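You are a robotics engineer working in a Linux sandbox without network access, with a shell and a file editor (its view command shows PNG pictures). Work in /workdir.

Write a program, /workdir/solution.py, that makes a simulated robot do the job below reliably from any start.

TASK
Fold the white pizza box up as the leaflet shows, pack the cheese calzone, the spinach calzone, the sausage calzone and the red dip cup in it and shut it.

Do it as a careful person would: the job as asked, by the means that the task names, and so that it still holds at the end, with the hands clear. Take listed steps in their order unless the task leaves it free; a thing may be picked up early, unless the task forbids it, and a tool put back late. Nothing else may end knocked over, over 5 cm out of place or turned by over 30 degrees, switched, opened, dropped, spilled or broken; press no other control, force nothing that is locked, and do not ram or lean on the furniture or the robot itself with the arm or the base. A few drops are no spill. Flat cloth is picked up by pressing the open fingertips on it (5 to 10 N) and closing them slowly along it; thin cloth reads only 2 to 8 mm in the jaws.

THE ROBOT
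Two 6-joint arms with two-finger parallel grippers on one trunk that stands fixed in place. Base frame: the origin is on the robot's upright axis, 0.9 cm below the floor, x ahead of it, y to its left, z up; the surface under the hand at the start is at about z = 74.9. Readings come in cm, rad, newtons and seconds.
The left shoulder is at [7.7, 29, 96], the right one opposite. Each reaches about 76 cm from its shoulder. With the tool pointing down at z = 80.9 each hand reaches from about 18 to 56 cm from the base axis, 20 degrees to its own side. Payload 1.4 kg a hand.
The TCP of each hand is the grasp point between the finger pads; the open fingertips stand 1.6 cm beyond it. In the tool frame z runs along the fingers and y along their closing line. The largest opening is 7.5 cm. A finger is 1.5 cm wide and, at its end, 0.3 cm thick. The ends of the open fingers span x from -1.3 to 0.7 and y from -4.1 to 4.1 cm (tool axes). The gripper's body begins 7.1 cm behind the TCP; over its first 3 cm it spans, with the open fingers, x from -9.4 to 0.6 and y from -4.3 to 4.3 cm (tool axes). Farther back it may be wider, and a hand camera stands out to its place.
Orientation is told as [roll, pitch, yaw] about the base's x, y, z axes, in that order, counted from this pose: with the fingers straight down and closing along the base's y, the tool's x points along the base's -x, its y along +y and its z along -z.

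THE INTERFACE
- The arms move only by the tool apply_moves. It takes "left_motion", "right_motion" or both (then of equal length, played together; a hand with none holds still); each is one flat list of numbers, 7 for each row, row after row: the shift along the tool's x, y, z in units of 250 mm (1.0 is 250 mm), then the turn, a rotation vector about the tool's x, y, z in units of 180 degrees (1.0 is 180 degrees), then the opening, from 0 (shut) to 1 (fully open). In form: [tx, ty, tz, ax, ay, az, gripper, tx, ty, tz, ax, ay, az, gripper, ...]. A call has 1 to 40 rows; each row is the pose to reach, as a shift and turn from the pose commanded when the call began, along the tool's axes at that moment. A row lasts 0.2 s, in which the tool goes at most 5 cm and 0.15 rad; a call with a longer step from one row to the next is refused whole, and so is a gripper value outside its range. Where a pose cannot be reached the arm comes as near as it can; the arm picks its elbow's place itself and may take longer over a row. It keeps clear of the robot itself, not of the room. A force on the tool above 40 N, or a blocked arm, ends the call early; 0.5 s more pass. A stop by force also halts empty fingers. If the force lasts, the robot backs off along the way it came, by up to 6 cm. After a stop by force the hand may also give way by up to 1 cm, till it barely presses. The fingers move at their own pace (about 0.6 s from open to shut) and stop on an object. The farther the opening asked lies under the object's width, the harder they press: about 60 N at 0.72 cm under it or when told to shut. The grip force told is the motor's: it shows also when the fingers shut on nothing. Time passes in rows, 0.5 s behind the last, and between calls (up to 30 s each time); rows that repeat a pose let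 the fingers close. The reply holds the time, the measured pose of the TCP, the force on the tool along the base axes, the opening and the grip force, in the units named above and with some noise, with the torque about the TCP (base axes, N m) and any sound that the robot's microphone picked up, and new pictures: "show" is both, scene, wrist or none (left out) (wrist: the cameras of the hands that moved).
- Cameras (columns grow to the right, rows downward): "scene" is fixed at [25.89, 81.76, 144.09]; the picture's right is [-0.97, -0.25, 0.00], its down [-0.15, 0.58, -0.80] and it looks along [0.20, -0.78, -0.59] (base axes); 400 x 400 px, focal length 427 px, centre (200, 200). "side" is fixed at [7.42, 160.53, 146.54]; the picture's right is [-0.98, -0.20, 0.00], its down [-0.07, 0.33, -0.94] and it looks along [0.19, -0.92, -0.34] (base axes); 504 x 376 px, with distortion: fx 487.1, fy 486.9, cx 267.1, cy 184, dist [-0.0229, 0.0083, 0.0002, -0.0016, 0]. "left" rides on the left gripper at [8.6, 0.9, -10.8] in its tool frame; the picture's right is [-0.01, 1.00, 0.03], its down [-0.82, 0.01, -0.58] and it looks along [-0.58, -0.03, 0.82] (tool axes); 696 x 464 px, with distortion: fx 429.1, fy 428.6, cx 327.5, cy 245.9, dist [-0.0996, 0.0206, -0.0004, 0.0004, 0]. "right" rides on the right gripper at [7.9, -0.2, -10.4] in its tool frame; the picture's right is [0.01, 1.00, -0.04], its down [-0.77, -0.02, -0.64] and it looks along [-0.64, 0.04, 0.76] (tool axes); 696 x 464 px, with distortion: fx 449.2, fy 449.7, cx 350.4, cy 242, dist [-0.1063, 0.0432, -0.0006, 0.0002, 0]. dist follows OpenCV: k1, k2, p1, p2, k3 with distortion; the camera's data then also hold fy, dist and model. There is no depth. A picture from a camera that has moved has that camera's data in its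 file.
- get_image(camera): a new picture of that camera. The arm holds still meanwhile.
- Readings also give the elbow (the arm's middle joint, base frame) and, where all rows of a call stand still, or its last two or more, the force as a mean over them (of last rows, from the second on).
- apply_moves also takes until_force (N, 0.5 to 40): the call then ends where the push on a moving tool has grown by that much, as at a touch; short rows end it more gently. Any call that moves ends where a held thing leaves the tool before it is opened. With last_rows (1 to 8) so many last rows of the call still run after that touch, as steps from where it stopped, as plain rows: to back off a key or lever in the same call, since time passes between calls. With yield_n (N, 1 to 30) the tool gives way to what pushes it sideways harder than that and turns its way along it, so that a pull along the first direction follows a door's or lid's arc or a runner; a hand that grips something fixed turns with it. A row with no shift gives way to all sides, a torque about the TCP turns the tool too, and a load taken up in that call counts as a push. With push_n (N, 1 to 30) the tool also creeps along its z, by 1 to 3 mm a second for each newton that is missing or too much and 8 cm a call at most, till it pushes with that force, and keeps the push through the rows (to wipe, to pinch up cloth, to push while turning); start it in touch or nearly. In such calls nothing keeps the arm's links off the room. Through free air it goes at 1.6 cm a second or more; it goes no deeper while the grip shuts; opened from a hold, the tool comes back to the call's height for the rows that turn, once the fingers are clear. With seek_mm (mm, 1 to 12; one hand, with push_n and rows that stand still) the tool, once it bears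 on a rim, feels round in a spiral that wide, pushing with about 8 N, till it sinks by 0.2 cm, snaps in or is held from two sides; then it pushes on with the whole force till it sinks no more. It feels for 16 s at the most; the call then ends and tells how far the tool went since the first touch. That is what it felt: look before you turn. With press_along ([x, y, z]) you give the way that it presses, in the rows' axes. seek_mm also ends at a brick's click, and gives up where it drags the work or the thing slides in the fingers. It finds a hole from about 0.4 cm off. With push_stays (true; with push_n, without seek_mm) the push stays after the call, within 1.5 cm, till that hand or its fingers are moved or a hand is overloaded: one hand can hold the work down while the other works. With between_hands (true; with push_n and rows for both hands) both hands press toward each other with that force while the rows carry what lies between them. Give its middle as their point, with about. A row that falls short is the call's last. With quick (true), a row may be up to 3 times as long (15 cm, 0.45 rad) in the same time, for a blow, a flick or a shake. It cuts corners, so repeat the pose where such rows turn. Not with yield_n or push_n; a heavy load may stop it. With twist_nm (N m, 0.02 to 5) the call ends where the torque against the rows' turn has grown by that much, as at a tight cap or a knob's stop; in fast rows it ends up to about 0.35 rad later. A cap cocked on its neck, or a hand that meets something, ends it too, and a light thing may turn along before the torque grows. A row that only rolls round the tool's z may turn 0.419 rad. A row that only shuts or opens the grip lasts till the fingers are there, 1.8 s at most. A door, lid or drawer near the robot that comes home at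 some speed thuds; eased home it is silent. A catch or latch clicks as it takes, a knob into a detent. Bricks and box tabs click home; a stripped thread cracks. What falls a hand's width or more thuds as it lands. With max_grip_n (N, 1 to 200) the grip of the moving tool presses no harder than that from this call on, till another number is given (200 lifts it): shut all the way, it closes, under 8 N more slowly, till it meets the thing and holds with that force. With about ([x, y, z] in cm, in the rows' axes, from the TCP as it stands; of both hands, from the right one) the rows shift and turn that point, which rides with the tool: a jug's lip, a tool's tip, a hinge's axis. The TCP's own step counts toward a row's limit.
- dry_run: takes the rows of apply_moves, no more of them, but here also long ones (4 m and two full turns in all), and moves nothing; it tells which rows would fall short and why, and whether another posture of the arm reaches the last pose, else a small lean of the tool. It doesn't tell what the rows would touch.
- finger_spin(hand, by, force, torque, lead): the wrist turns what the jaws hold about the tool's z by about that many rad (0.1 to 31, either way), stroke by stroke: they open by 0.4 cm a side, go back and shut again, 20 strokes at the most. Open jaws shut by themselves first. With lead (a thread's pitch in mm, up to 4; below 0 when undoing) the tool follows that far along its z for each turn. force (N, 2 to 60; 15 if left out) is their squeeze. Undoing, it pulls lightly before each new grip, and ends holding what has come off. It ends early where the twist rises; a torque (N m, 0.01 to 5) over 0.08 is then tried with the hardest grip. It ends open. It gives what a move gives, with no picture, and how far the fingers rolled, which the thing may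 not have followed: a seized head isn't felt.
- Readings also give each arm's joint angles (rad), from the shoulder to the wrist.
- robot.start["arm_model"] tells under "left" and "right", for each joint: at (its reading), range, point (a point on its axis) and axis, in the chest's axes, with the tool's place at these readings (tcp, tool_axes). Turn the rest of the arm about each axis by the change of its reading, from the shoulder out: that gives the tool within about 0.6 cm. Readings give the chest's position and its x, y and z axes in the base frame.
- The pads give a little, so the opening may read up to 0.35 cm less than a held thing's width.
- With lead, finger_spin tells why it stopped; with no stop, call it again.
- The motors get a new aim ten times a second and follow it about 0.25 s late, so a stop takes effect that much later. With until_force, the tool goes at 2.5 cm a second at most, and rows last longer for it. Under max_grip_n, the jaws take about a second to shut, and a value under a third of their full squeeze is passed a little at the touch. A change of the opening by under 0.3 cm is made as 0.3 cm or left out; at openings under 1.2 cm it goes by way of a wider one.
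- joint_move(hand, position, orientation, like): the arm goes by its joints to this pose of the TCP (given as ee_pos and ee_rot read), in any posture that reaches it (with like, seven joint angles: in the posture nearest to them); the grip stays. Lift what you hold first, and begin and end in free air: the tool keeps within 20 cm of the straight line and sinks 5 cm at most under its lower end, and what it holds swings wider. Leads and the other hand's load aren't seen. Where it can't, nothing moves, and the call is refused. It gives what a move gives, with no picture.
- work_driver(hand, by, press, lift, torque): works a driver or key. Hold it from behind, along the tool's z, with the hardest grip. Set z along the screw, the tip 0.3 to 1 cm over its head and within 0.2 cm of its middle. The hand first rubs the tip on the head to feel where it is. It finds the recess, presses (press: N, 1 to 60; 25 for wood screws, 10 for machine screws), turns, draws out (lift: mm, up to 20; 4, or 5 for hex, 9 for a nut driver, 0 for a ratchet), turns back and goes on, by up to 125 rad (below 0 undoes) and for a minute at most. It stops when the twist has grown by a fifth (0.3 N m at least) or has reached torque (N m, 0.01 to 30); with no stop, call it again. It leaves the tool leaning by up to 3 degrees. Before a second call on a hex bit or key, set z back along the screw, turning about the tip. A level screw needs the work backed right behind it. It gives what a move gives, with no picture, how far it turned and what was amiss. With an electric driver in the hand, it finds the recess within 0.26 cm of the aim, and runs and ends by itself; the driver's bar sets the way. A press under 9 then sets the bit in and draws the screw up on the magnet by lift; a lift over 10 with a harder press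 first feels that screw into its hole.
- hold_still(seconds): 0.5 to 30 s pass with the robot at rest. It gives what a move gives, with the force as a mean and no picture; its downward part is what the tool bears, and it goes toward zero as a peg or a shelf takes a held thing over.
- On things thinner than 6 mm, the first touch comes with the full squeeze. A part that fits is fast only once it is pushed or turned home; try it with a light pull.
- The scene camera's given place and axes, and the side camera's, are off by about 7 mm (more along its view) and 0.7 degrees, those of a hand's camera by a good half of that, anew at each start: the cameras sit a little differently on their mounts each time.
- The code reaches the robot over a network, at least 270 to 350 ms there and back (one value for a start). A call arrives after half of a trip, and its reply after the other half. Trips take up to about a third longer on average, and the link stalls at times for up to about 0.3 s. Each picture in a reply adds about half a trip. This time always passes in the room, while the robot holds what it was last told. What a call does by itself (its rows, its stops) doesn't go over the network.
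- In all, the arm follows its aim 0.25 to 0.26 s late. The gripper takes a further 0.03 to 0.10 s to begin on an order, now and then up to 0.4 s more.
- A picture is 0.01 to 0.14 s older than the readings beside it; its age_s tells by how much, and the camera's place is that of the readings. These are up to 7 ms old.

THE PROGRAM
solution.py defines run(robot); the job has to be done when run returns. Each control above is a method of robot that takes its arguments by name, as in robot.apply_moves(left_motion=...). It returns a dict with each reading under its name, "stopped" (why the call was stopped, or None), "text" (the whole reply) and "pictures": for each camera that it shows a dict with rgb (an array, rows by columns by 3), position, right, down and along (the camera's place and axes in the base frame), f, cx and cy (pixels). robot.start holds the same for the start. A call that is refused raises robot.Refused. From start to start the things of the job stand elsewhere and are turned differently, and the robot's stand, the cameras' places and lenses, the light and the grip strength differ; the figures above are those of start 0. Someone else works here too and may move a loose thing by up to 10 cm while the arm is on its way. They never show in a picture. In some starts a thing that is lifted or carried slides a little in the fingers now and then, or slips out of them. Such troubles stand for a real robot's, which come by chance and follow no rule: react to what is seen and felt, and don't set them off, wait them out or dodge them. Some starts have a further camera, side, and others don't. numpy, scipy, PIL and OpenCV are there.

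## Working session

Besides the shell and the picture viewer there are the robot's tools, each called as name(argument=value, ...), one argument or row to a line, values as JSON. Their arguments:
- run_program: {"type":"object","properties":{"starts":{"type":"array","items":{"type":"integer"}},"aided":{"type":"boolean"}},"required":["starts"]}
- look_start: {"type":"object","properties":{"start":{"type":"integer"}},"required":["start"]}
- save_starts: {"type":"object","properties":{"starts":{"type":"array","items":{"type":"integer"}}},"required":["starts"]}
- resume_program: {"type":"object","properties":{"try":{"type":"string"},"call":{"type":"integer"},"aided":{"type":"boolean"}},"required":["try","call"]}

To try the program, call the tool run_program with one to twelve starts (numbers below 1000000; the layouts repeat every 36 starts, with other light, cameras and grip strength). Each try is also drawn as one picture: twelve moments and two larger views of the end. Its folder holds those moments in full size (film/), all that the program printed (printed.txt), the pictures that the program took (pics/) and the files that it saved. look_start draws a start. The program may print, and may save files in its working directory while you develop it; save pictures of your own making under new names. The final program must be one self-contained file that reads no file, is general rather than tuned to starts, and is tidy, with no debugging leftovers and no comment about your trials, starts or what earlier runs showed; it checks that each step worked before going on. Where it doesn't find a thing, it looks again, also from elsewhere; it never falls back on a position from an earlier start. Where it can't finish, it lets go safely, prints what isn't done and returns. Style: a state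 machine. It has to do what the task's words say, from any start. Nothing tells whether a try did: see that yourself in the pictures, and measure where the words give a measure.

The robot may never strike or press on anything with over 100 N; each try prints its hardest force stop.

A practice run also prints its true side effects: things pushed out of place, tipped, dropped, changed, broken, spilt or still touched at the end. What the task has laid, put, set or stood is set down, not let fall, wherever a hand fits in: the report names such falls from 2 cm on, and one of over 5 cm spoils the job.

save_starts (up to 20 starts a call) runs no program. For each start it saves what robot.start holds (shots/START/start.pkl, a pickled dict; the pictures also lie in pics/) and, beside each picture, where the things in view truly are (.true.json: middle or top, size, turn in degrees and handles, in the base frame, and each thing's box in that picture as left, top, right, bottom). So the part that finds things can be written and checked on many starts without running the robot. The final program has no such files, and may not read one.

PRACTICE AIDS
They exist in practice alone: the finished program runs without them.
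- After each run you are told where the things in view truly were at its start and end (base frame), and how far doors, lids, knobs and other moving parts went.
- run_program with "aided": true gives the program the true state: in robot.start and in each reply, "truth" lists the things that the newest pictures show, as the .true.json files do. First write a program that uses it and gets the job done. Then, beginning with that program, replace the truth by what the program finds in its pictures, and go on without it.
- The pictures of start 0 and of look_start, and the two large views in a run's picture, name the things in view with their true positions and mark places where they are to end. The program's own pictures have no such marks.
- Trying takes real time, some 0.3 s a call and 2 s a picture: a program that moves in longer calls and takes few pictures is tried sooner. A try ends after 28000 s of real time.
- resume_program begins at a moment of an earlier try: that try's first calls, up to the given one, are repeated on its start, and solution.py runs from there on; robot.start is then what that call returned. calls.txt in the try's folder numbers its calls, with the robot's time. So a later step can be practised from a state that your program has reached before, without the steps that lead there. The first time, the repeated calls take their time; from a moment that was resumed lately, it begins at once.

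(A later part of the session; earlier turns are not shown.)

```bash
cd /workdir && cat dev/folds.py
```

```text
def middle(name):
    """Where the middle of a panel's free edge lies along its crease."""
    outline = PANELS[name][3]
    y = apply(inv(crease(name)), np.c_[outline, np.zeros(len(outline))])[:, 1]
    return (y.min() + y.max()) / 2 + (1.5 * np.sign(y.sum()) if "wing" in name else 0)


def touch_down(arm, T, spot):
    """Lowers a fingertip until it rests lightly on what lies under it at the pose T."""
    arm.line(above(T, -0.6), step=0.8)
    arm.bear(-4 * Z, spot, 2)
    arm.accept()


class Pinch(Step):
    """Lifts a flat panel: one finger holds its parent down by the crease, the other takes the edge, the hand rolls."""

    LEAN, PRESS, SQUEEZE = 3.3, 22, 13

    def __init__(self, cell, name):
        super().__init__(cell, name)
        self.depth, self.middle = depth_of(name) - CARD * (name == "inner"), middle(name)
        self.inside = 7.15 - self.depth
        places = (0, -2.5, 2.5) if name == "inner" else (0, -3, 3, -6, 6) if "side" in name else (0, -4, 4)

        def poses(*key):
            return ([self.pose(key, 7.5, -self.inside, -self.LEAN, z)[0] for z in (7, CARD / 2)]
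                    + [self.pose(key, self.depth, 0, roll)[0] for roll in (key[3] / 2, key[3])])

        def mark(x):
            return lambda fore, flip, u, roll: apply(self.C, (x, u + self.middle, 0))

        self.ways = Ways(itertools.product(range(-40, 41, 10), (1, -1), places, (46, 36)),
                         lambda fore, flip, u, roll: 0.01 * abs(fore) + 0.015 * abs(u) + 0.015 * (46 - roll),
                         poses, (7.5, 7.5, 6, 6), family(name))
        self.ways.resting(mark(-1.2), lambda inland: 9 * (inland < 1))
        self.ways.resting(mark(self.depth), lambda inland: 0.35 * (np.abs(inland) < 1.6))

    def pose(self, key, width, x, roll, z=CARD / 2):
        T, spot = leaning(key[0], key[1], roll, (x, key[2] + self.middle, z), -width / 2 - 0.1)
        return self.C @ T, spot

    def work(self, arm, key, plan):
        cell, opening = self.cell, self.depth + 0.93
        self.approach(arm, plan.work.poses[0], 7.5)
        T, spot = self.pose(key, 7.5, -self.inside, -self.LEAN)
        T, out = cell.B @ T, self.H[:3, 0]
        arm.line(above(T, 2))
        arm.settle(0.2)
        arm.line([above(T, 1), T, above(T, -0.25)], step=0.8)
        arm.bear(-5 * Z, spot * (1, -0.1, 1), 2)
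        inward = max(0, 1.15 - (7.5 - opening) / 2)
        arm.send([shift(*-out * inward * t) @ arm.cmd for t in np.linspace(0, 1, 6)],
                 np.linspace(7.5, opening, 7)[1:], loose=True)
        arm.bear(-self.PRESS * Z, spot * (1, 0.5, 1))
        arm.jaws(0, 6, loose=True, max_grip_n=self.SQUEEZE)
        if arm.width > self.depth - 0.8:
            spot, start, rolls = self.pose(key, arm.width, 0, 0)[1], arm.pose(), np.linspace(0, key[3], 14)
            arm.through([hinge(apply(start, spot), -self.H[:3, 1], roll * DEG) @ start for roll in rolls],
                        -self.PRESS * Z, [spot] * len(rolls))
        arm.jaws(min(arm.width + 0.35, 7.5), loose=True, max_grip_n=200)
        arm.accept()
        arm.line([arm.pose()] * 2 + [above(arm.pose(), 1.2)], loose=True)
        arm.line([above(arm.pose(), 3), cell.B @ plan.work.poses[0]], width=7.5, loose=True, show="wrist")
        cell.box.loosen(0.5, 1)
        self.review()

    def review(self, shots=None):
        if self.name == "inner":
            self.cell.box.doubt["rim"] = 4
        self.cell.measure(self.name, 0, 35, shots)


class Fold(Step):
    """A step in which a finger pushes a panel round its crease."""

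    def swing(self, arm, start, end, pose, push, lead=20, steer=False):
        """Follows pose(angle) = (pose, fingertip, opening), each stretch from where the hand has truly got to."""
        B, H, grid = self.cell.B, self.H, np.arange(start, end + 8)
        track = np.array([apply(inv(self.C) @ T, spot) * (1, 0, 1) for T, spot, _ in map(pose, grid)])
        angle, extra, bias = start, 0.0, np.zeros(3)
        for _ in range(30):
            to, force = min(angle + lead, end + 4), push(angle + 5)
            poses, spots, widths = zip(*map(pose, np.linspace(angle, to, 4)[1:]))
            arm.through([shift(*H[:3, :3] @ bias) @ B @ T for T in poses], force + extra * unit(force), spots, widths, hold=0)
            tip = spots[-1] * (1, arm.width / max(widths[-1], 0.1), 1)
            off = track - apply(inv(H) @ arm.pose(), tip) * (1, 0, 1)
            k = np.linalg.norm(off, axis=1).argmin()
            angle, bias = grid[k], steer * np.clip(0.9 * bias + 0.5 * off[k], -0.8, 0.8)
            extra = max(0, extra + np.clip((to - angle - 6) / 8, -1, 1.5))
            if angle >= end - 5 or extra >= 8:
                break
        return angle

    def across(self, angle):
        """The direction in which a panel at this angle moves on."""
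        return (self.H @ bent(angle))[:3, 2]

    def finish(self, arm):
        """Judges the work by the working hand's last picture and by two more, and lets the blank go."""
        cell, shots = self.cell, self.cell.fresh
        cell.park(arm)
        cell.box.loosen(0.5, 1.5)
        self.review([cell.snap("scene"), cell.snap(arm.other.name)] + shots)
        arm.other.rise(7)
        cell.box.loosen(0.2, 0.5)


class Sweep(Fold):
    """Bends a lifted panel so far over, with the outer finger of the open hand, that it springs back to upright."""

    def __init__(self, cell, name, top):
        super().__init__(cell, name)
        self.top, self.start, self.depth, self.middle = top, cell.ang[name], depth_of(name), middle(name)
        rolls = [(-20, -20), (-10, -10), (-3, -5)] + [(-3, 15), (-10, 0)] * (top < 155)

        def poses(*key):
            return [above(self.pose(key, angle, out)[0], z) for angle, out, z in
                    ((self.start, 1.2, 6), (self.start, 1.2, 0), (90, 0, 0), (top, 0, 0), (80, 3.5, 6))]

        self.ways = Ways([(*key, *roll) for key in itertools.product(range(-40, 41, 10), (1, -1), (0, -3, 3, -6, 6))
                          for roll in rolls],
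                         lambda fore, flip, u, roll, _: 0.005 * abs(fore) + 0.02 * abs(u) + 0.1 * (roll > -5),
                         poses, 7.5, family(name))
        self.helps = holds(18, 22, 26, 30, 34) if PANELS[name][0] == "lid" else holds(-8, -4, 0, 4, 8)

    def mismatch(self, key, places):
        return 0.04 * np.abs(apply(inv(self.C), places)[:, 1] - self.middle - key[2])

    def pose(self, key, angle, out=0.0, under=1.7):
        """The finger bears on the panel's edge with its pad or, when the panel leans away, on its face with its tip."""
        roll = np.interp(angle, (30, 100), key[3:])
        if angle < 90 + roll:
            p = apply(bent(angle), (self.depth, 0, -CARD / 2))
            p = p - bent(roll)[:3, 2] * min(under, p[2])
        else:
            p = apply(bent(angle), (self.depth - under, 0, -CARD / 2 - 0.15 * np.sin((angle - 90 - roll) * DEG)))
        T, spot = leaning(key[0], key[1], roll, p + (out, key[2] + self.middle, 0), 3.75)
        return self.C @ T, spot, 7.5

    def work(self, arm, key, plan):
        cell = self.cell
        self.approach(arm, plan.work.poses[0], 7.5)
        start, out = cell.ang[self.name], self.H[:3, 0]
        height = self.depth * np.sin(start * DEG)
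        under = height if height < 2.6 else 1.9
        T, spot, _ = self.pose(key, start, 1.2, under)
        T = cell.B @ T
        on_table = height < 2.6 and cell.inland(apply(T, spot)) > 1
        if not on_table:
            under = min(1.9, height - 0.45)
            T = cell.B @ self.pose(key, start, 1.2, under)[0]

        def pose(angle):
            return self.pose(key, angle, 0, np.interp(angle, (90, 125), (under, 1.9)))

        arm.line(above(T, under + 2))
        arm.settle(0.5)
        if on_table:
            touch_down(arm, T, spot)
        else:
            arm.line(T, step=0.8)
            arm.settle(0.2)
        arm.line(cell.B @ pose(start)[0], 0.4, push=-5 * out - on_table * Z, spot=spot)
        self.swing(arm, start, self.top, pose,
                   lambda a: self.across(a) * np.interp(a, (0, 70, 110, 170), (1.5, 4, 7, 11)) - out * np.interp(a, (20, 70), (4, 0)))
        arm.accept()
        arm.line([shift(*1.5 * out + 4 * Z) @ arm.pose(), cell.B @ plan.work.poses[-1]], 1, show="wrist", loose=True)
        self.finish(arm)

    def review(self, shots=None):
        """A side that is bent far over bends its ears backward."""
        ears = family(self.name)[1:]
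        self.cell.box.doubt.update(dict.fromkeys(ears, 12.0))
        super().review(shots)
        if ears:
            self.cell.choose([dict.fromkeys(ears, angle) for angle in (0, -12, -24, -36, -48)], shots)


def overhang(R, way):
    """How far the shut fingers stand out in this level direction beyond their tip."""
    S = moved(frame(R), finger_spheres(0))
    up, ahead = S[:, 2] - S[:, 2].min(), S[:, :3] @ way + S[:, 3]
    return ahead[up < 4].max() - ahead[up < 0.4].max()


def touching(T, block, away):
    """The tool pose, moved away until its shut fingers just touch the block."""
    s = np.arange(-0.5, 7, 0.05)
    hit = np.nonzero(Blocks([block]).gap(moved(T, finger_spheres(0)) + s[:, None, None] * np.r_[away, 0]) < 0)[0]
    return shift(*away * (s[hit[-1]] if len(hit) else 0)) @ T


class Ear(Fold):
    """Bends an ear of a raised side in with the shut fingers."""

    def __init__(self, cell, name, top):
        super().__init__(cell, name)
        self.top, self.start, self.angles, self.side = top, cell.ang[name], dict(cell.ang), PANELS[name][0]
        self.depth, self.middle = depth_of(name), middle(name)
        face = {a: (self.C @ bent(a))[:3, 2] for a in (self.start, 0, 50, 100, top)}
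        self.tips = [apply(self.C @ bent(a), (self.depth - 1.7, self.middle, -out)) + z * Z for a, out, z in
                     ((self.start, 2.5, 5), (self.start, 2.5, -1), (45, 0.5, -1), (90, 0.5, 0), (top, 0.5, 0), (70, 0.5, 5))]

        def cost(*key):
            R = STANCES[key]
            return 0.004 * key[0] + 0.2 * overhang(R, face[top]) + 0.03 * sum(overhang(R, face[a]) for a in (0, 50, 100))

        def poses(*key):
            back = face[self.start] * overhang(STANCES[key], face[self.start])
            return [placed(STANCES[key], tip - back * (k < 2)) for k, tip in enumerate(self.tips)]

        self.ways = Ways([key for key, R in STANCES.items() if overhang(R, face[top]) < 1.5 and overhang(R, face[0]) < 2.2],
                         cost, poses, 0, family(self.side))
        self.helps = holds(-8, 0, 8, 18, 26)

    def mismatch(self, key, places):
        return 9 * (np.linalg.norm(places[:, :2] - self.tips[4][:2], axis=1) < 7)

    def pose(self, key, angle, out=0.0):
        P = self.C @ bent(angle)
        tip = apply(P, (self.depth - np.interp(angle, (40, 100), (1.3, 1.9)), self.middle, 0))
        away = unit(P[:3, 2] * (-1, -1, 0))
        T = touching(placed(STANCES[key], tip - np.interp(angle, (40, 100), (1.4, 0.5)) * Z),
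                     box_blocks(np.eye(4), {**self.angles, self.name: angle})[self.name], away)
        return shift(*away * out) @ T, TIP, 0

    def work(self, arm, key, plan):
        cell, up = self.cell, shift(*5 * self.C[:3, 1] * np.sign(self.C[2, 1]))
        self.approach(arm, up @ self.pose(key, self.start, 1.3)[0], 0)
        start = cell.measure(self.name, self.start - 30, self.start + 20)
        first = self.pose(key, start, 1.5)[0]
        arm.line([cell.B @ up @ first, cell.B @ first], step=1)
        arm.settle(0.2)
        self.swing(arm, start - 10, self.top, lambda a: self.pose(key, a),
                   lambda a: self.across(a) * 0.007 * max(a, 20), 28)
        back = [cell.B @ self.pose(key, a)[0] for a in np.linspace(self.top, 0.55 * self.top - 15, 7)]
        arm.accept()
        arm.line(back)
        arm.rise(6, show="wrist")
        self.finish(arm)

    def review(self, shots=None):
        self.cell.box.doubt[self.side] = 4
        super().review(shots)


class Roll(Fold):
    """Raises the front wall, rolls the inner wall over the front ears and presses its tabs home.

    The hand's path is told by the inner wall's slope, the sum of the three creases' angles.
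    """

    HEEL = np.array([-9.0, 0, -7.1])
    LATCHED = {"front": 89.5, "rim": 86.0, "inner": 94.0}
    STATION = (40.5, 9, 177)

    def __init__(self, cell):
        super().__init__(cell, "front")
        front, bend = cell.ang["front"], cell.ang["rim"] + cell.ang["inner"]
        self.start = front + bend
        self.fronts = (front, front + 8, max(front + 10, 76))
        self.slopes = np.add(self.fronts, (bend, max(bend + 15, 35), max(bend + 15, 50)))
        self.level = max(self.slopes[-1], 172)

        def poses(*key):
            return ([above(self.carried(key, a, out)[0], z) for a, out, z in ((self.start, 1.5, 5), (self.start, 1.5, 0), (120, 0, 0))]
                    + [self.rolled(key, a)[0] for a in (180, 268)] + [self.heeled(key, 31)])

        self.ways = Ways([(fore * s, s, u * s) for fore in range(-30, 11, 10) for s in (1, -1) for u in (3.5, 5)],
                         lambda fore, flip, u: 0.005 * abs(fore) + 0.02 * abs(u), poses, (0, 0, 0, 5, 5, 2), PANELS)
        self.ways.resting(lambda fore, flip, u: apply(self.C, (12.5, u, 0)), lambda inland: 9 * (inland < 1.5))
        self.helps = holds(1, 4)

    def mismatch(self, key, places):
        return 0.02 * np.abs(places[:, 0])

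    def straddled(self, key, slope, front, reach, lean, gap=None, out=0.0):
        """One finger is this far along the inner wall; the other is shut on it, or backs the front wall at a gap."""
        rim = np.interp(slope, (20, 60, 200, 270), (0, 12, 14, 70))
        P = bent(front) @ shift(5.31, 0, 0) @ bent(rim) @ shift(0.68, 0, 0) @ bent(slope - front - rim)
        p = apply(P, (reach, 0, -0.3))
        if slope < 95 - lean:
            edge, along = apply(P, (5.27, 0, -0.3)), bent(95 - lean)[:3, 0]
            p = edge - along * min(5.27 - reach, edge[2] / along[2])
        width = 0 if gap is None else np.clip((5.31 * np.cos(front * DEG) + gap - p[0]) / np.cos(lean * DEG), 1.3, 7.5)
        T, spot = leaning(key[0], key[1], -lean, p + (out, key[2], 0), -width / 2 - 0.1)
        return self.C @ T, spot, width

    def carried(self, key, a, out=0.0):
        return self.straddled(key, a, np.interp(a, self.slopes, self.fronts), np.interp(a, (100, 150), (3.4, 3.7)),
                              np.interp(a, (90, 175), (35, 26)), np.interp(a, (110, 150), (0, 1.2)) if a > 110 else None, out)

    def rolled(self, key, a):
        return self.straddled(key, a, np.interp(a, (180, 230), (77, 86)), np.interp(a, (235, 260), (3.6, 3.3)),
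                              np.interp(a, (180, 200, 240), (30, 17, 0)), 0.1)

    def heeled(self, key, tilt):
        return self.C @ leaning(tilt * key[1], key[1], 0, (-0.34, key[2], 2.6))[0]

    def work(self, arm, key, plan):
        cell = self.cell
        self.approach(arm, plan.work.poses[0], self.carried(key, self.start)[2])
        self.get_under(arm, key)
        cell.clicks = 0
        if self.raise_wall(arm, key):
            cell.ang["front"] = 48
            if self.roll_over(arm, key):
                self.press_home(arm)
        arm.bear((0, 0, 0))
        arm.jaws(max(arm.width, 5), loose=True, max_grip_n=200)
        arm.rise(8, show="wrist")
        self.finish(arm)

    def get_under(self, arm, key):
        """Brings the fingertip under the inner wall, along the table if its edge is low."""
        cell, out = self.cell, self.H[:3, 0]
        T, spot, _ = self.carried(key, self.start)
        height, T = apply(T, spot)[2], cell.B @ T
        if height > 1:
            arm.line(shift(*1.8 * out if self.start < 110 else -1.5 * self.across(self.start)) @ T)
            arm.settle(0.3)
            arm.line(T)
            return
        T = shift(*1.5 * out - height * Z) @ T
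        arm.line(above(T, 2))
        arm.settle(0.5)
        touch_down(arm, T, spot)
        high = lowest(moved(arm.pose(), finger_spheres(arm.width))) + 0.12 - cell.table
        arm.offset = arm.offset @ shift(0, 0, 0.6 * np.clip(high, -0.7, 0.7))
        arm.nudge(-1.7 * out, 0.4, push=-5 * out - Z, spot=spot)

    def raise_wall(self, arm, key):
        """Lifts the inner wall, and with it the front wall, and lays it level; tells whether that worked."""
        def push(a):
            here, there = (apply(self.cell.B @ T, spot) for T, spot, _ in (self.carried(key, a), self.carried(key, a + 8)))
            return unit(there - here) * np.interp(a, (150, 178), (3, 7)) - self.H[:3, 0] * np.interp(a, (20, 90), (3.5, 0))

        return self.swing(arm, self.start, self.level, lambda a: self.carried(key, a), push, steer=True) > 150

    def roll_over(self, arm, key):
        """Draws the outer finger up to the front wall and rolls the inner wall down; tells whether the jaws hold both."""
        B = self.cell.B
        rows = np.linspace((self.level, 76, 3.7, 26, 1.2), (self.level + 4, 77, 3.6, 30, 0.1), 6)
        poses, spots, widths = zip(*(self.straddled(key, *row) for row in rows))
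        arm.through([B @ T for T in poses], -7 * Z, spots, widths)
        if self.swing(arm, self.level, 258, lambda a: self.rolled(key, a),
                      lambda a: -Z * np.interp(a, (215, 250), (9, 4)), steer=True) < 235:
            return False
        arm.accept()
        arm.line([B @ self.heeled(key, key[0] * key[1])] * 3, width=1.25, loose=True)
        arm.line([B @ self.heeled(key, t) for t in np.linspace(key[0] * key[1], 29, 8)], turn=0.07, loose=True)
        arm.jaws(0, 6, loose=True, max_grip_n=6)
        return arm.width > 0.55

    def press_home(self, arm):
        """Holds the double wall between the jaws and rubs its top down with the heel of the hand."""
        along = self.H[:3, 1]
        arm.bear(-24 * Z, self.HEEL)
        for k, way in enumerate((2, -2, -2, 2, 2, -2)):
            if k == 4 and self.cell.clicks >= 2:
                break
            arm.nudge(way * along, 0.3, push=5 * way * along - 24 * Z, spot=self.HEEL, loose=True)

    def review(self, shots=None):
        cell = self.cell
        held = {"side+": 89.0, "side-": 89.0, "front ear+": 90.0, "front ear-": 90.0}
        latched = {**self.LATCHED, **held}
        guesses = [{"front": front, "rim": 0.15 * bend, "inner": 0.85 * bend}
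                   for front in (3, 18, 33, 48) if front > cell.ang["front"] - 12 for bend in (15, 35, 55, 75, 100)]
        if cell.choose([latched] + guesses * (cell.clicks < 2), shots) is latched:
            cell.ang.update(latched)
            cell.box.doubt.update(dict.fromkeys(latched, 0.0))
```

```bash
cd /workdir && cat dev/head.py dev/box.py dev/solid.py dev/arm.py
```

```text
"""Folds a pizza box from its flat blank, packs three calzones and a dip cup into it and shuts it.

Lengths are in cm and forces in N; creases and leans are in degrees, all other angles in rad. Poses are 4 x 4 matrices.
The box frame lies in the middle of the box's base, with y toward the lid. The state machine is at the end of the file.
"""
import collections
import contextlib
import copy
import enum
import functools
import itertools
import re

import cv2
import numpy as np
from scipy.optimize import least_squares
from scipy.spatial.distance import cdist
from scipy.spatial.transform import Rotation as Rot
CARD = 0.28


def both(half):
    """An outline that is symmetric in x, from its half at x > 0 (listed by rising y)."""
    return half + [(-x, y) for x, y in half[::-1]]


def _panels():
    """name: (parent, point on the crease, crease axis, outline), all on the flat blank."""
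    P = {
        "base": (None, (0, 0), (1, 0), both([(10.16, -10.66), (10.16, 10.66)])),
        "front": ("base", (0, -10.66), (-1, 0), both([(10.3, -15.97), (10.3, -10.66)])),
        "rim": ("front", (0, -15.97), (-1, 0), both([(10.0, -16.65), (10.0, -15.97)])),
        "inner": ("rim", (0, -16.65), (-1, 0), both([(4.0, -21.92), (4.15, -22.2), (7.25, -22.2),
                                                     (7.4, -21.92), (9.7, -21.92), (9.95, -16.65)])),
        "back": ("base", (0, 10.66), (1, 0), both([(10.16, 10.66), (10.16, 15.96)])),
        "lid": ("back", (0, 15.96), (1, 0), both([(9.7, 15.96), (9.7, 36.26)])),
        "flap": ("lid", (0, 36.26), (1, 0), both([(9.15, 36.26), (7.95, 40.72)])),
    }
    side = [(10.16, -10.32), (15.48, -10.32), (15.48, 10.32), (10.16, 10.32)]
    ear = [(10.45, 10.32), (15.28, 10.32), (15.28, 14.35), (14.25, 16.3), (10.45, 16.3)]
    wing = [(9.7, 16.7), (10.6, 16.85), (11.5, 17.35), (12.4, 18.3), (13.25, 19.6), (14.12, 21.45),
            (14.12, 33.9), (9.7, 35.45)]
    for s, tag in ((1, "+"), (-1, "-")):
        P["side" + tag] = ("base", (10.16 * s, 0), (0, -s), [(x * s, y) for x, y in side][::s])
        P["wing" + tag] = ("lid", (9.7 * s, 0), (0, -s), [(x * s, y) for x, y in wing][::s])
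        for e, end in ((1, "back ear"), (-1, "front ear")):
            P[end + tag] = ("side" + tag, (0, 10.32 * e), (e, 0), [(x * s, y * e) for x, y in ear][::s * e])
    return {n: (a, np.r_[p, 0.0], np.r_[d, 0.0], np.array(o)) for n, (a, p, d, o) in P.items()}


PANELS = _panels()
SLOTS = [np.array([(3.8, -10.25), (7.4, -10.25), (7.4, -9.8), (3.8, -9.8)]) - (dx, 0) for dx in (0, 11.2)]


def unfold(angles):
    """Pose of each panel (flat blank -> box frame) for these crease angles, in degrees."""
    T = {}
    for name, (parent, point, axis, _) in PANELS.items():
        T[name] = T[parent] @ hinge(point, axis, np.radians(angles.get(name, 0.0))) if parent else np.eye(4)
    return T


def within(outline, P):
    """Which of the points P (.., 2) lie inside the outline."""
    x, y = P[..., 0], P[..., 1]
    hit = np.zeros(x.shape, bool)
    for (ax, ay), (bx, by) in zip(outline, np.roll(outline, -1, 0)):
        if ay != by:
            hit ^= ((ay > y) != (by > y)) & (x < ax + (y - ay) * (bx - ax) / (by - ay))
    return hit


def rim_points(outline, step, inset=0.35):
    """Points along an anticlockwise outline, with their outward normals."""
    P, N = [], []
    for a, b in zip(outline, np.roll(outline, -1, 0)):
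        length = np.linalg.norm(b - a)
        if length > 2 * inset:
            t = (b - a) / length
            for s in np.linspace(inset, length - inset, max(1, int(length / step))):
                P.append(a + t * s)
                N.append((t[1], -t[0]))
    return np.array(P), np.array(N)


def crease(name, angles={}):
    """Frame on a panel's crease, in the box frame: x runs on from the parent panel, y along the crease."""
    parent, point, axis, _ = PANELS[name]
    return unfold(angles)[parent] @ frame(np.array([cross(Z, axis), -axis, Z]).T, point)


def family(name):
    """The panel and all that hang on it."""
    out = [name]
    for n, (parent, *_) in PANELS.items():
        if parent in out:
            out.append(n)
    return out


def bent(degrees):
    """The turn of a panel about its crease, in the crease's frame."""
    return frame(rot((0, -degrees * DEG, 0)))


def depth_of(name):
    """How far a panel reaches from its crease."""
    _, point, axis, outline = PANELS[name]
    return ((outline - point[:2]) @ cross(Z, axis)[:2]).max()


def box_blocks(B, angles):
    return {n: (B @ T, np.r_[PANELS[n][3].min(0), -CARD / 2], np.r_[PANELS[n][3].max(0), CARD / 2])
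            for n, T in unfold(angles).items()}
def _finger():
    """Spheres (x, y outward from the pad, z, radius) that fill one finger."""
    S = []
    for z, back, thick in ((1.3, -0.4, 0.3), (0.8, -0.8, 0.34), (0.1, -1.3, 0.45), (-0.8, -2.2, 0.65), (-1.9, -3.3, 0.9),
                           (-3.2, -4.9, 1.3), (-4.6, -7.5, 1.7), (-6.0, -9.4, 2.2)):
        r = thick / 2
        S += [(x, r, z, r) for x in np.linspace(0.7 - r, back + r, int((0.7 - back) / (1.4 * thick)) + 2)]
    return np.array(S)


FINGER = _finger()
PALM = np.array([(-4.4, 0, z, 3.0) for z in (-11.0, -13.5, -16.0, -18.5)]
                + [(x, y, -8.1, 1.2) for x in (-8.3, -5.7, -3.1, -0.5) for y in (-3.3, -1.1, 1.1, 3.3)]
                + [(x, 0, -12.3, 0.7) for x in (0.0, 2.0, 4.0, 6.0)] + [(8.8, 0, -11.6, 2.0), (-8.3, 0, -10, 1.5)])
HAND = np.vstack([FINGER, FINGER * (1, -1, 1, 1), PALM])
SPREAD = np.outer(np.repeat([0.5, -0.5, 0], [len(FINGER), len(FINGER), len(PALM)]), (0, 1, 0, 0))


def hand_spheres(width):
    """Spheres of the whole hand in the tool frame, the fingers first."""
    return HAND + np.multiply.outer(width, SPREAD)


def finger_spheres(width):
    return hand_spheres(width)[:2 * len(FINGER)]


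def moved(T, S):
    """The spheres (.., n, 4) as poses (.., 4, 4) carry them."""
    centres = S[..., :3] @ np.swapaxes(T[..., :3, :3], -1, -2) + T[..., None, :3, 3]
    return np.concatenate([centres, S[..., 3:] + 0 * centres[..., :1]], -1)


def lowest(S):
    return (S[..., 2] - S[..., 3]).min(-1)


def arm_spheres(chain, q, width):
    """Spheres (.., n, 4) of the hand, the upper arm, the forearm and the wrist, in the base frame."""
    P, A, T = chain.joints(q)
    shoulder, elbow, pitch, wrist = (P[..., k:k + 1, :] for k in range(1, 5))
    across, up = A[..., 1:2, :], -A[..., 4:5, :]
    knee = elbow + 0.057 * (pitch - elbow) - 0.231 * np.cross(across, pitch - elbow)
    t = np.linspace(0, 1, 7)[:, None]
    centres = np.concatenate([shoulder + t[1:] * (elbow - shoulder), knee + t * (pitch - knee),
                              wrist + 6.5 * up, pitch + 3.0 * up + 0.3 * (wrist - pitch)], -2)
    radii = np.r_[[4.5] * 5, 7.0, 5.5, [3.6] * 5, 4.0, 4.0, 3.3][:, None] + 0 * centres[..., :1]
    return np.concatenate([moved(T, hand_spheres(width)), np.concatenate([centres, radii], -1)], -2)


# Among an arm's spheres: all but the fingertips, and a thinned set that still marks its whole outline.
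BULK = np.r_[HAND[:, 2] < -2.5, np.ones(15, bool)]
SPARSE = np.r_[0:2 * len(FINGER):13, 2 * len(FINGER):len(BULK)]


def gap_between(A, B):
    """Least distance of the spheres A (.., n, 4) from the spheres B (m, 4)."""
    d = (cdist(A[..., :3].reshape(-1, 3), B[:, :3]) - B[:, 3]).min(1)
    return (d.reshape(A.shape[:-1]) - A[..., 3]).min(-1)


class Blocks:
    """Obstacles as turned blocks, each given as (pose, low corner, high corner)."""

    def __init__(self, blocks):
        self.R = np.array([T[:3, :3] for T, _, _ in blocks])
        self.middle = np.array([apply(T, np.add(a, b) / 2) for T, a, b in blocks])
        self.half = np.array([np.subtract(b, a) / 2 for _, a, b in blocks])

    def gap(self, S):
        """Least distance of the spheres (.., n, 4) from the blocks."""
        P, least = S[..., :3].reshape(-1, 3), np.inf
        for R, middle, half in zip(self.R, self.middle, self.half):
            d = np.abs((P - middle) @ R) - half
            out = np.maximum(d, 0)
            deep = np.minimum(np.maximum(np.maximum(d[:, 0], d[:, 1]), d[:, 2]), 0)
            least = np.minimum(least, np.sqrt(np.einsum("ij,ij->i", out, out)) + deep)
        return (least.reshape(S.shape[:-1]) - S[..., 3]).min(-1)


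TRUNK = [(np.eye(4), (-8, -45, 79), (19.5, 45, 88.3)), (np.eye(4), (-8, -7, 0), (8, 7, 81)),
         (np.eye(4), (-3, -3, 80), (3, 3, 200))]
class Fault(Exception):
    """A step did not go as planned."""


class Arm:
    """Moves one arm. Poses are true ones; the motors' friction and the reading's error are allowed for."""

    DEAD = np.array([0.0055, 0.0055, 0.0035, 0.018, 0.017, 0.013])
    SAG = np.array([0, 0.004, 0.0025, 0.001, 0, 0])
    STIFF = np.array([80.0, 80, 80, 15, 10, 10])

    def __init__(self, cell, name):
        self.cell, self.name = cell, name
        self.chain = Chain(name, cell.robot.start["arm_model"][name])
        self.err = Errors(self.chain)
        self.offset = np.eye(4)
        self.trim = np.zeros((2, 6))
        self.burden = np.zeros((0, 4))
        self.update(cell.robot.start)
        self.grip = self.width / 7.5
        self.restart()

    def restart(self):
        self.cmd, self.goal = self.read.copy(), self.q.copy()
        self.way, self.load = np.zeros(6), np.zeros(6)

    def resync(self):
        """In free air, commands the present pose outright, as it is not sure where a failed move left the command."""
        T = self.read
        self.cell.call("joint_move", hand=self.name, position=T[:3, 3].tolist(), orientation=rpy_of(T).tolist(),
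                       like=self.chain.reading(self.q).tolist())
        self.restart()
        self.cmd = T

    def resume(self):
        """A stop cancels the commands of both arms; one that was pressing takes its push up again."""
        before, self.cmd = self.cmd, self.read.copy()
        if self.load.any():
            self.send([between(self.cmd, before, 0.5), before])

    def accept(self):
        """Takes the place where the arm has got to as its goal."""
        self.goal = self.q.copy()

    def update(self, reply):
        if self.name + "_ee_pos" in reply:
            self.read = pose_of(reply[self.name + "_ee_pos"], reply[self.name + "_ee_rot"])
            self.q = self.chain.ik(self.read)[0]
            self.width = reply[self.name + "_grip_width"]
            self.squeeze = reply[self.name + "_gripper_force"]
            self.force = np.array(reply[self.name + "_contact_force"])

    @property
    def other(self):
        return self.cell.arms["left" if self.name == "right" else "right"]

    def pose(self):
        return self.err.true(self.read) @ self.offset

    def reading(self, T):
        """What is read when the tool truly stands at T."""
        return self.err.read(T @ inv(self.offset))

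    def solve(self, readings):
        """Joint angles for poses as they are read."""
        Q, room = self.chain.ik(readings)
        if room.min() < min(self.chain.ik(self.read)[1], 0) - 0.06:
            raise Fault(f"{self.name} arm: the pose is out of its range")
        return np.clip(Q, self.chain.low + 0.02, self.chain.high - 0.02)

    def spheres(self):
        return arm_spheres(self.chain, self.chain.ik(self.pose())[0], self.width)

    def aims(self, Q, push=(0, 0, 0), spot=TIP):
        """Poses to command for these joint angles, so that the tool's spot pushes with that force."""
        out, before = [], self.load
        for k, q in enumerate(Q):
            way = np.clip(self.way + (q - self.goal) / 0.003, -1, 1)
            full = np.r_[push, cross(self.chain.fk(q)[:3, :3] @ spot, push)]
            load = before + (full - before) * min(1, (k + 1) / min(len(Q), 3))
            # The motors take up their friction over several rows, or the force read jumps.
            n = int(np.abs(way - self.way)[:3].max() / (0.6 if np.linalg.norm(push) > 10 else 1.1)) + 1
            for t in np.arange(1, n + 1) / n:
                p, w, f = (a + t * (b - a) for a, b in ((self.goal, q), (self.way, way), (self.load, load)))
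                J = self.chain.jacobian(p)
                friction = w * (self.DEAD + 0.00055 * np.abs(J[2])) + ((1 - w) * self.trim[0] + (1 + w) * self.trim[1]) / 2
                out.append(self.chain.fk(p + friction - self.SAG + J.T @ f / 100 / self.STIFF))
            self.goal, self.way, self.load = q, way, load
        return out

    def join(self, aims):
        """Fills in aims where a step would be too long for one row."""
        out = []
        for A, B in zip([self.cmd] + aims, aims):
            d, a = apart(A, B)
            n = int(max(d / 4.8, a / 0.145)) + 1
            out += [between(A, B, (i + 1) / n) for i in range(n)]
        return out

    def send(self, aims, width=None, hold=1, loose=False, **options):
        """Plays the aims. The opening goes to width (cm), or through a list of widths."""
        aims = self.join(aims + [aims[-1] if aims else self.cmd] * hold)
        grips = np.atleast_1d(self.grip if width is None else np.divide(width, 7.5))
        grips = np.interp(np.arange(len(aims)), np.linspace(0, max(len(aims) - hold - 1, 1), len(grips)), grips)
        show = options.pop("show", "none")
        for k in range(0, len(aims), 40):
            rows = []
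            for T, self.grip in zip(aims[k:k + 40], grips[k:]):
                D = inv(self.cmd) @ T
                rows += [*(D[:3, 3] / 25), *(rotvec(D[:3, :3]) / np.pi), self.grip]
            reply = self.cell.call("apply_moves", **{self.name + "_motion": [float(v) for v in rows]},
                                   show=show if k + 40 >= len(aims) else "none", **options)
            passed, self.cmd = [self.cmd] + aims[k:], T
            if reply["stopped"]:
                self.other.resume()
                if loose and "held thing left" in reply["stopped"]:
                    self.cmd = self.read.copy()
                    done = min(k + int(re.search(r"row (\d+)", reply["stopped"])[1]), len(aims) - 1)
                    return self.send(aims[done:], grips[done:] * 7.5, 0, loose, show=show, **options)
                self.restart()
                raise Fault(f"{self.name} arm: {reply['stopped']}")
            short = re.search(r"out of reach.*row (\d+): (.*?); short by ([\d.]+)", reply["text"])
            if short:
                A, B = passed[int(short[1]) - 1:][:2]
                self.cmd = between(B, A, min(1, float(short[3]) / (apart(A, B)[0] + 1e-6)))
                self.accept()
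                raise Fault(f"{self.name} arm: {short[2]}")
        return reply

    def line(self, poses, step=1.5, turn=0.1, push=(0, 0, 0), spot=TIP, **options):
        """Straight lines through the poses."""
        path, A = [], self.chain.fk(self.goal)
        for T in np.reshape(poses, (-1, 4, 4)):
            B = self.reading(T)
            d, a = apart(A, B)
            n = int(max(d / step, a / turn) - 1e-6) + 1
            path += [between(A, B, (i + 1) / n) for i in range(n)]
            A = B
        return self.send(self.aims(self.solve(np.array(path)), push, spot), **options)

    def through(self, poses, push, spots, widths=None, **options):
        """Goes on from where it has got to through close poses, each with its own spot and opening."""
        self.accept()
        aims, openings = [], [self.grip * 7.5]
        for k, (T, spot) in enumerate(zip(poses, spots)):
            more = self.aims([self.solve(self.reading(T))], push, spot)
            aims += more
            openings += openings[-1:] * (len(more) - 1) + [widths[k] if widths else openings[-1]]
        return self.send(aims, openings[1:], loose=True, **options)

    def nudge(self, way, step=1.5, **options):
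        """A straight move from where the hand has got to."""
        self.accept()
        return self.line(shift(*way) @ self.pose(), step, **options)

    def bear(self, push, spot=TIP, rows=3, **options):
        """Pushes, where the hand has got to, with this force."""
        self.accept()
        return self.send(self.aims([self.goal] * rows, push, spot), loose=True, **options)

    def rise(self, height, aside=(0, 0, 0), **options):
        """Ends any push and lifts the hand, toward the shoulder as far as its reach demands."""
        self.accept()
        T = self.pose()
        home = unit((self.chain.base - T[:3, 3]) * (1, 1, 0))
        ends = [shift(*(height * Z + aside + back * home)) @ T for back in (0, 1, 2, -1, 4, -3)]
        end = max(ends, key=lambda E: min(self.chain.ik(self.reading(E))[1], 0))
        return self.line([T] * (1 + self.load.any()) + [end], loose=True, **options)

    def jaws(self, width, rows=3, **options):
        return self.send([], width, rows, **options)

    def adapt(self, rate):
        """Learns each joint's friction, in the way that it last went, from how far it stayed short."""
        short = np.clip(self.goal - self.q, -0.02, 0.02) * (np.abs(self.way) > 0.9)
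        self.trim[(self.way > 0).astype(int), range(6)] += rate * short

    def settle(self, within=0.15, tries=3):
        """In free air, takes out what the arm has stayed short of its goal."""
        for _ in range(tries):
            d, a = apart(self.read, self.chain.fk(self.goal))
            if d < within and a < 0.015:
                break
            self.adapt(0.9)
            short = self.goal - self.q
            self.way = np.where(np.abs(short) > 0.003, np.sign(short), self.way)
            self.send(self.aims([self.goal]))

    def go(self, T, width=None, **options):
        """Goes to a pose through free air."""
        end = self.solve(self.reading(T))
        gap = self.cell.gauge(self, max(self.width, width or 0))
        self.trim *= 0.5
        Q = [q for a, b in self.route(self.goal, end, gap) for q in self.steps(a, b, 3.4, 0.115)]
        return self.send(self.aims(Q), width, **options)

    def steps(self, a, b, step, turn):
        T = self.chain.fk(np.linspace(a, b, 5))
        d, w = np.max([apart(A, B) for A, B in zip(T, T[1:])], 0) * 4
        return np.linspace(a, b, int(max(d / step, w / turn)) + 2)[1:]

    def route(self, start, end, gap):
        """Legs in joint space that keep clear of everything; the ends may lie closer than the rest."""
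        ends = [(self.chain.fk(q), min(gap(q) - 0.3, 2.5)) for q in (start, end)]

        def clear(a, b):
            Q = self.steps(a, b, 1.5, 0.08)
            P = self.chain.fk(Q)[:, :3, 3]
            need = np.min([g + 0.2 * np.linalg.norm(P - T[:3, 3], axis=1) for T, g in ends], 0)
            return (gap(Q) > np.minimum(need, 2.5)).all()

        def raised(q, T):
            ways = [T @ shift(0, 0, -back) for back in (0, 4)]
            Q, room = self.chain.ik(np.array([shift(0, 0, up) @ A for up in (5, 10) for A in ways]))
            return [p for p in Q[room > 0.05] if clear(q, p)]

        if clear(start, end):
            return [(start, end)]
        trees = [[[q]] + [[q, p] for p in raised(q, T)] for q, (T, _) in zip((start, end), ends)]
        for a in trees[0]:
            for b in trees[1]:
                if clear(a[-1], b[-1]):
                    return list(zip(a + b[::-1], (a + b[::-1])[1:]))
        rng = np.random.default_rng(0)
        for k in range(1500):
            target = np.clip(start + (end - start) * rng.random() + rng.normal(0, 0.6, 6),
                             self.chain.low + 0.1, self.chain.high - 0.1)
            joined = []
            for tree in trees[::1 if k % 2 else -1]:
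                near = min(tree, key=lambda p: np.linalg.norm(p[-1] - target))
                if not joined:
                    target = near[-1] + (target - near[-1]) * min(1, 0.7 / np.linalg.norm(target - near[-1]))
                if self.chain.ik(self.chain.fk(target))[1] < 0.05 or not clear(near[-1], target):
                    break
                tree.append(near + [target])
                joined.append(tree)
            if len(joined) == 2:
                nodes, legs = trees[0][-1] + trees[1][-1][-2::-1], []
                while len(nodes) > 1:
                    far = next(j for j in range(len(nodes) - 1, 0, -1) if j == 1 or clear(nodes[0], nodes[j]))
                    legs.append((nodes[0], nodes[far]))
                    nodes = nodes[far:]
                return legs
        raise Fault(f"{self.name} arm: no free way")
```

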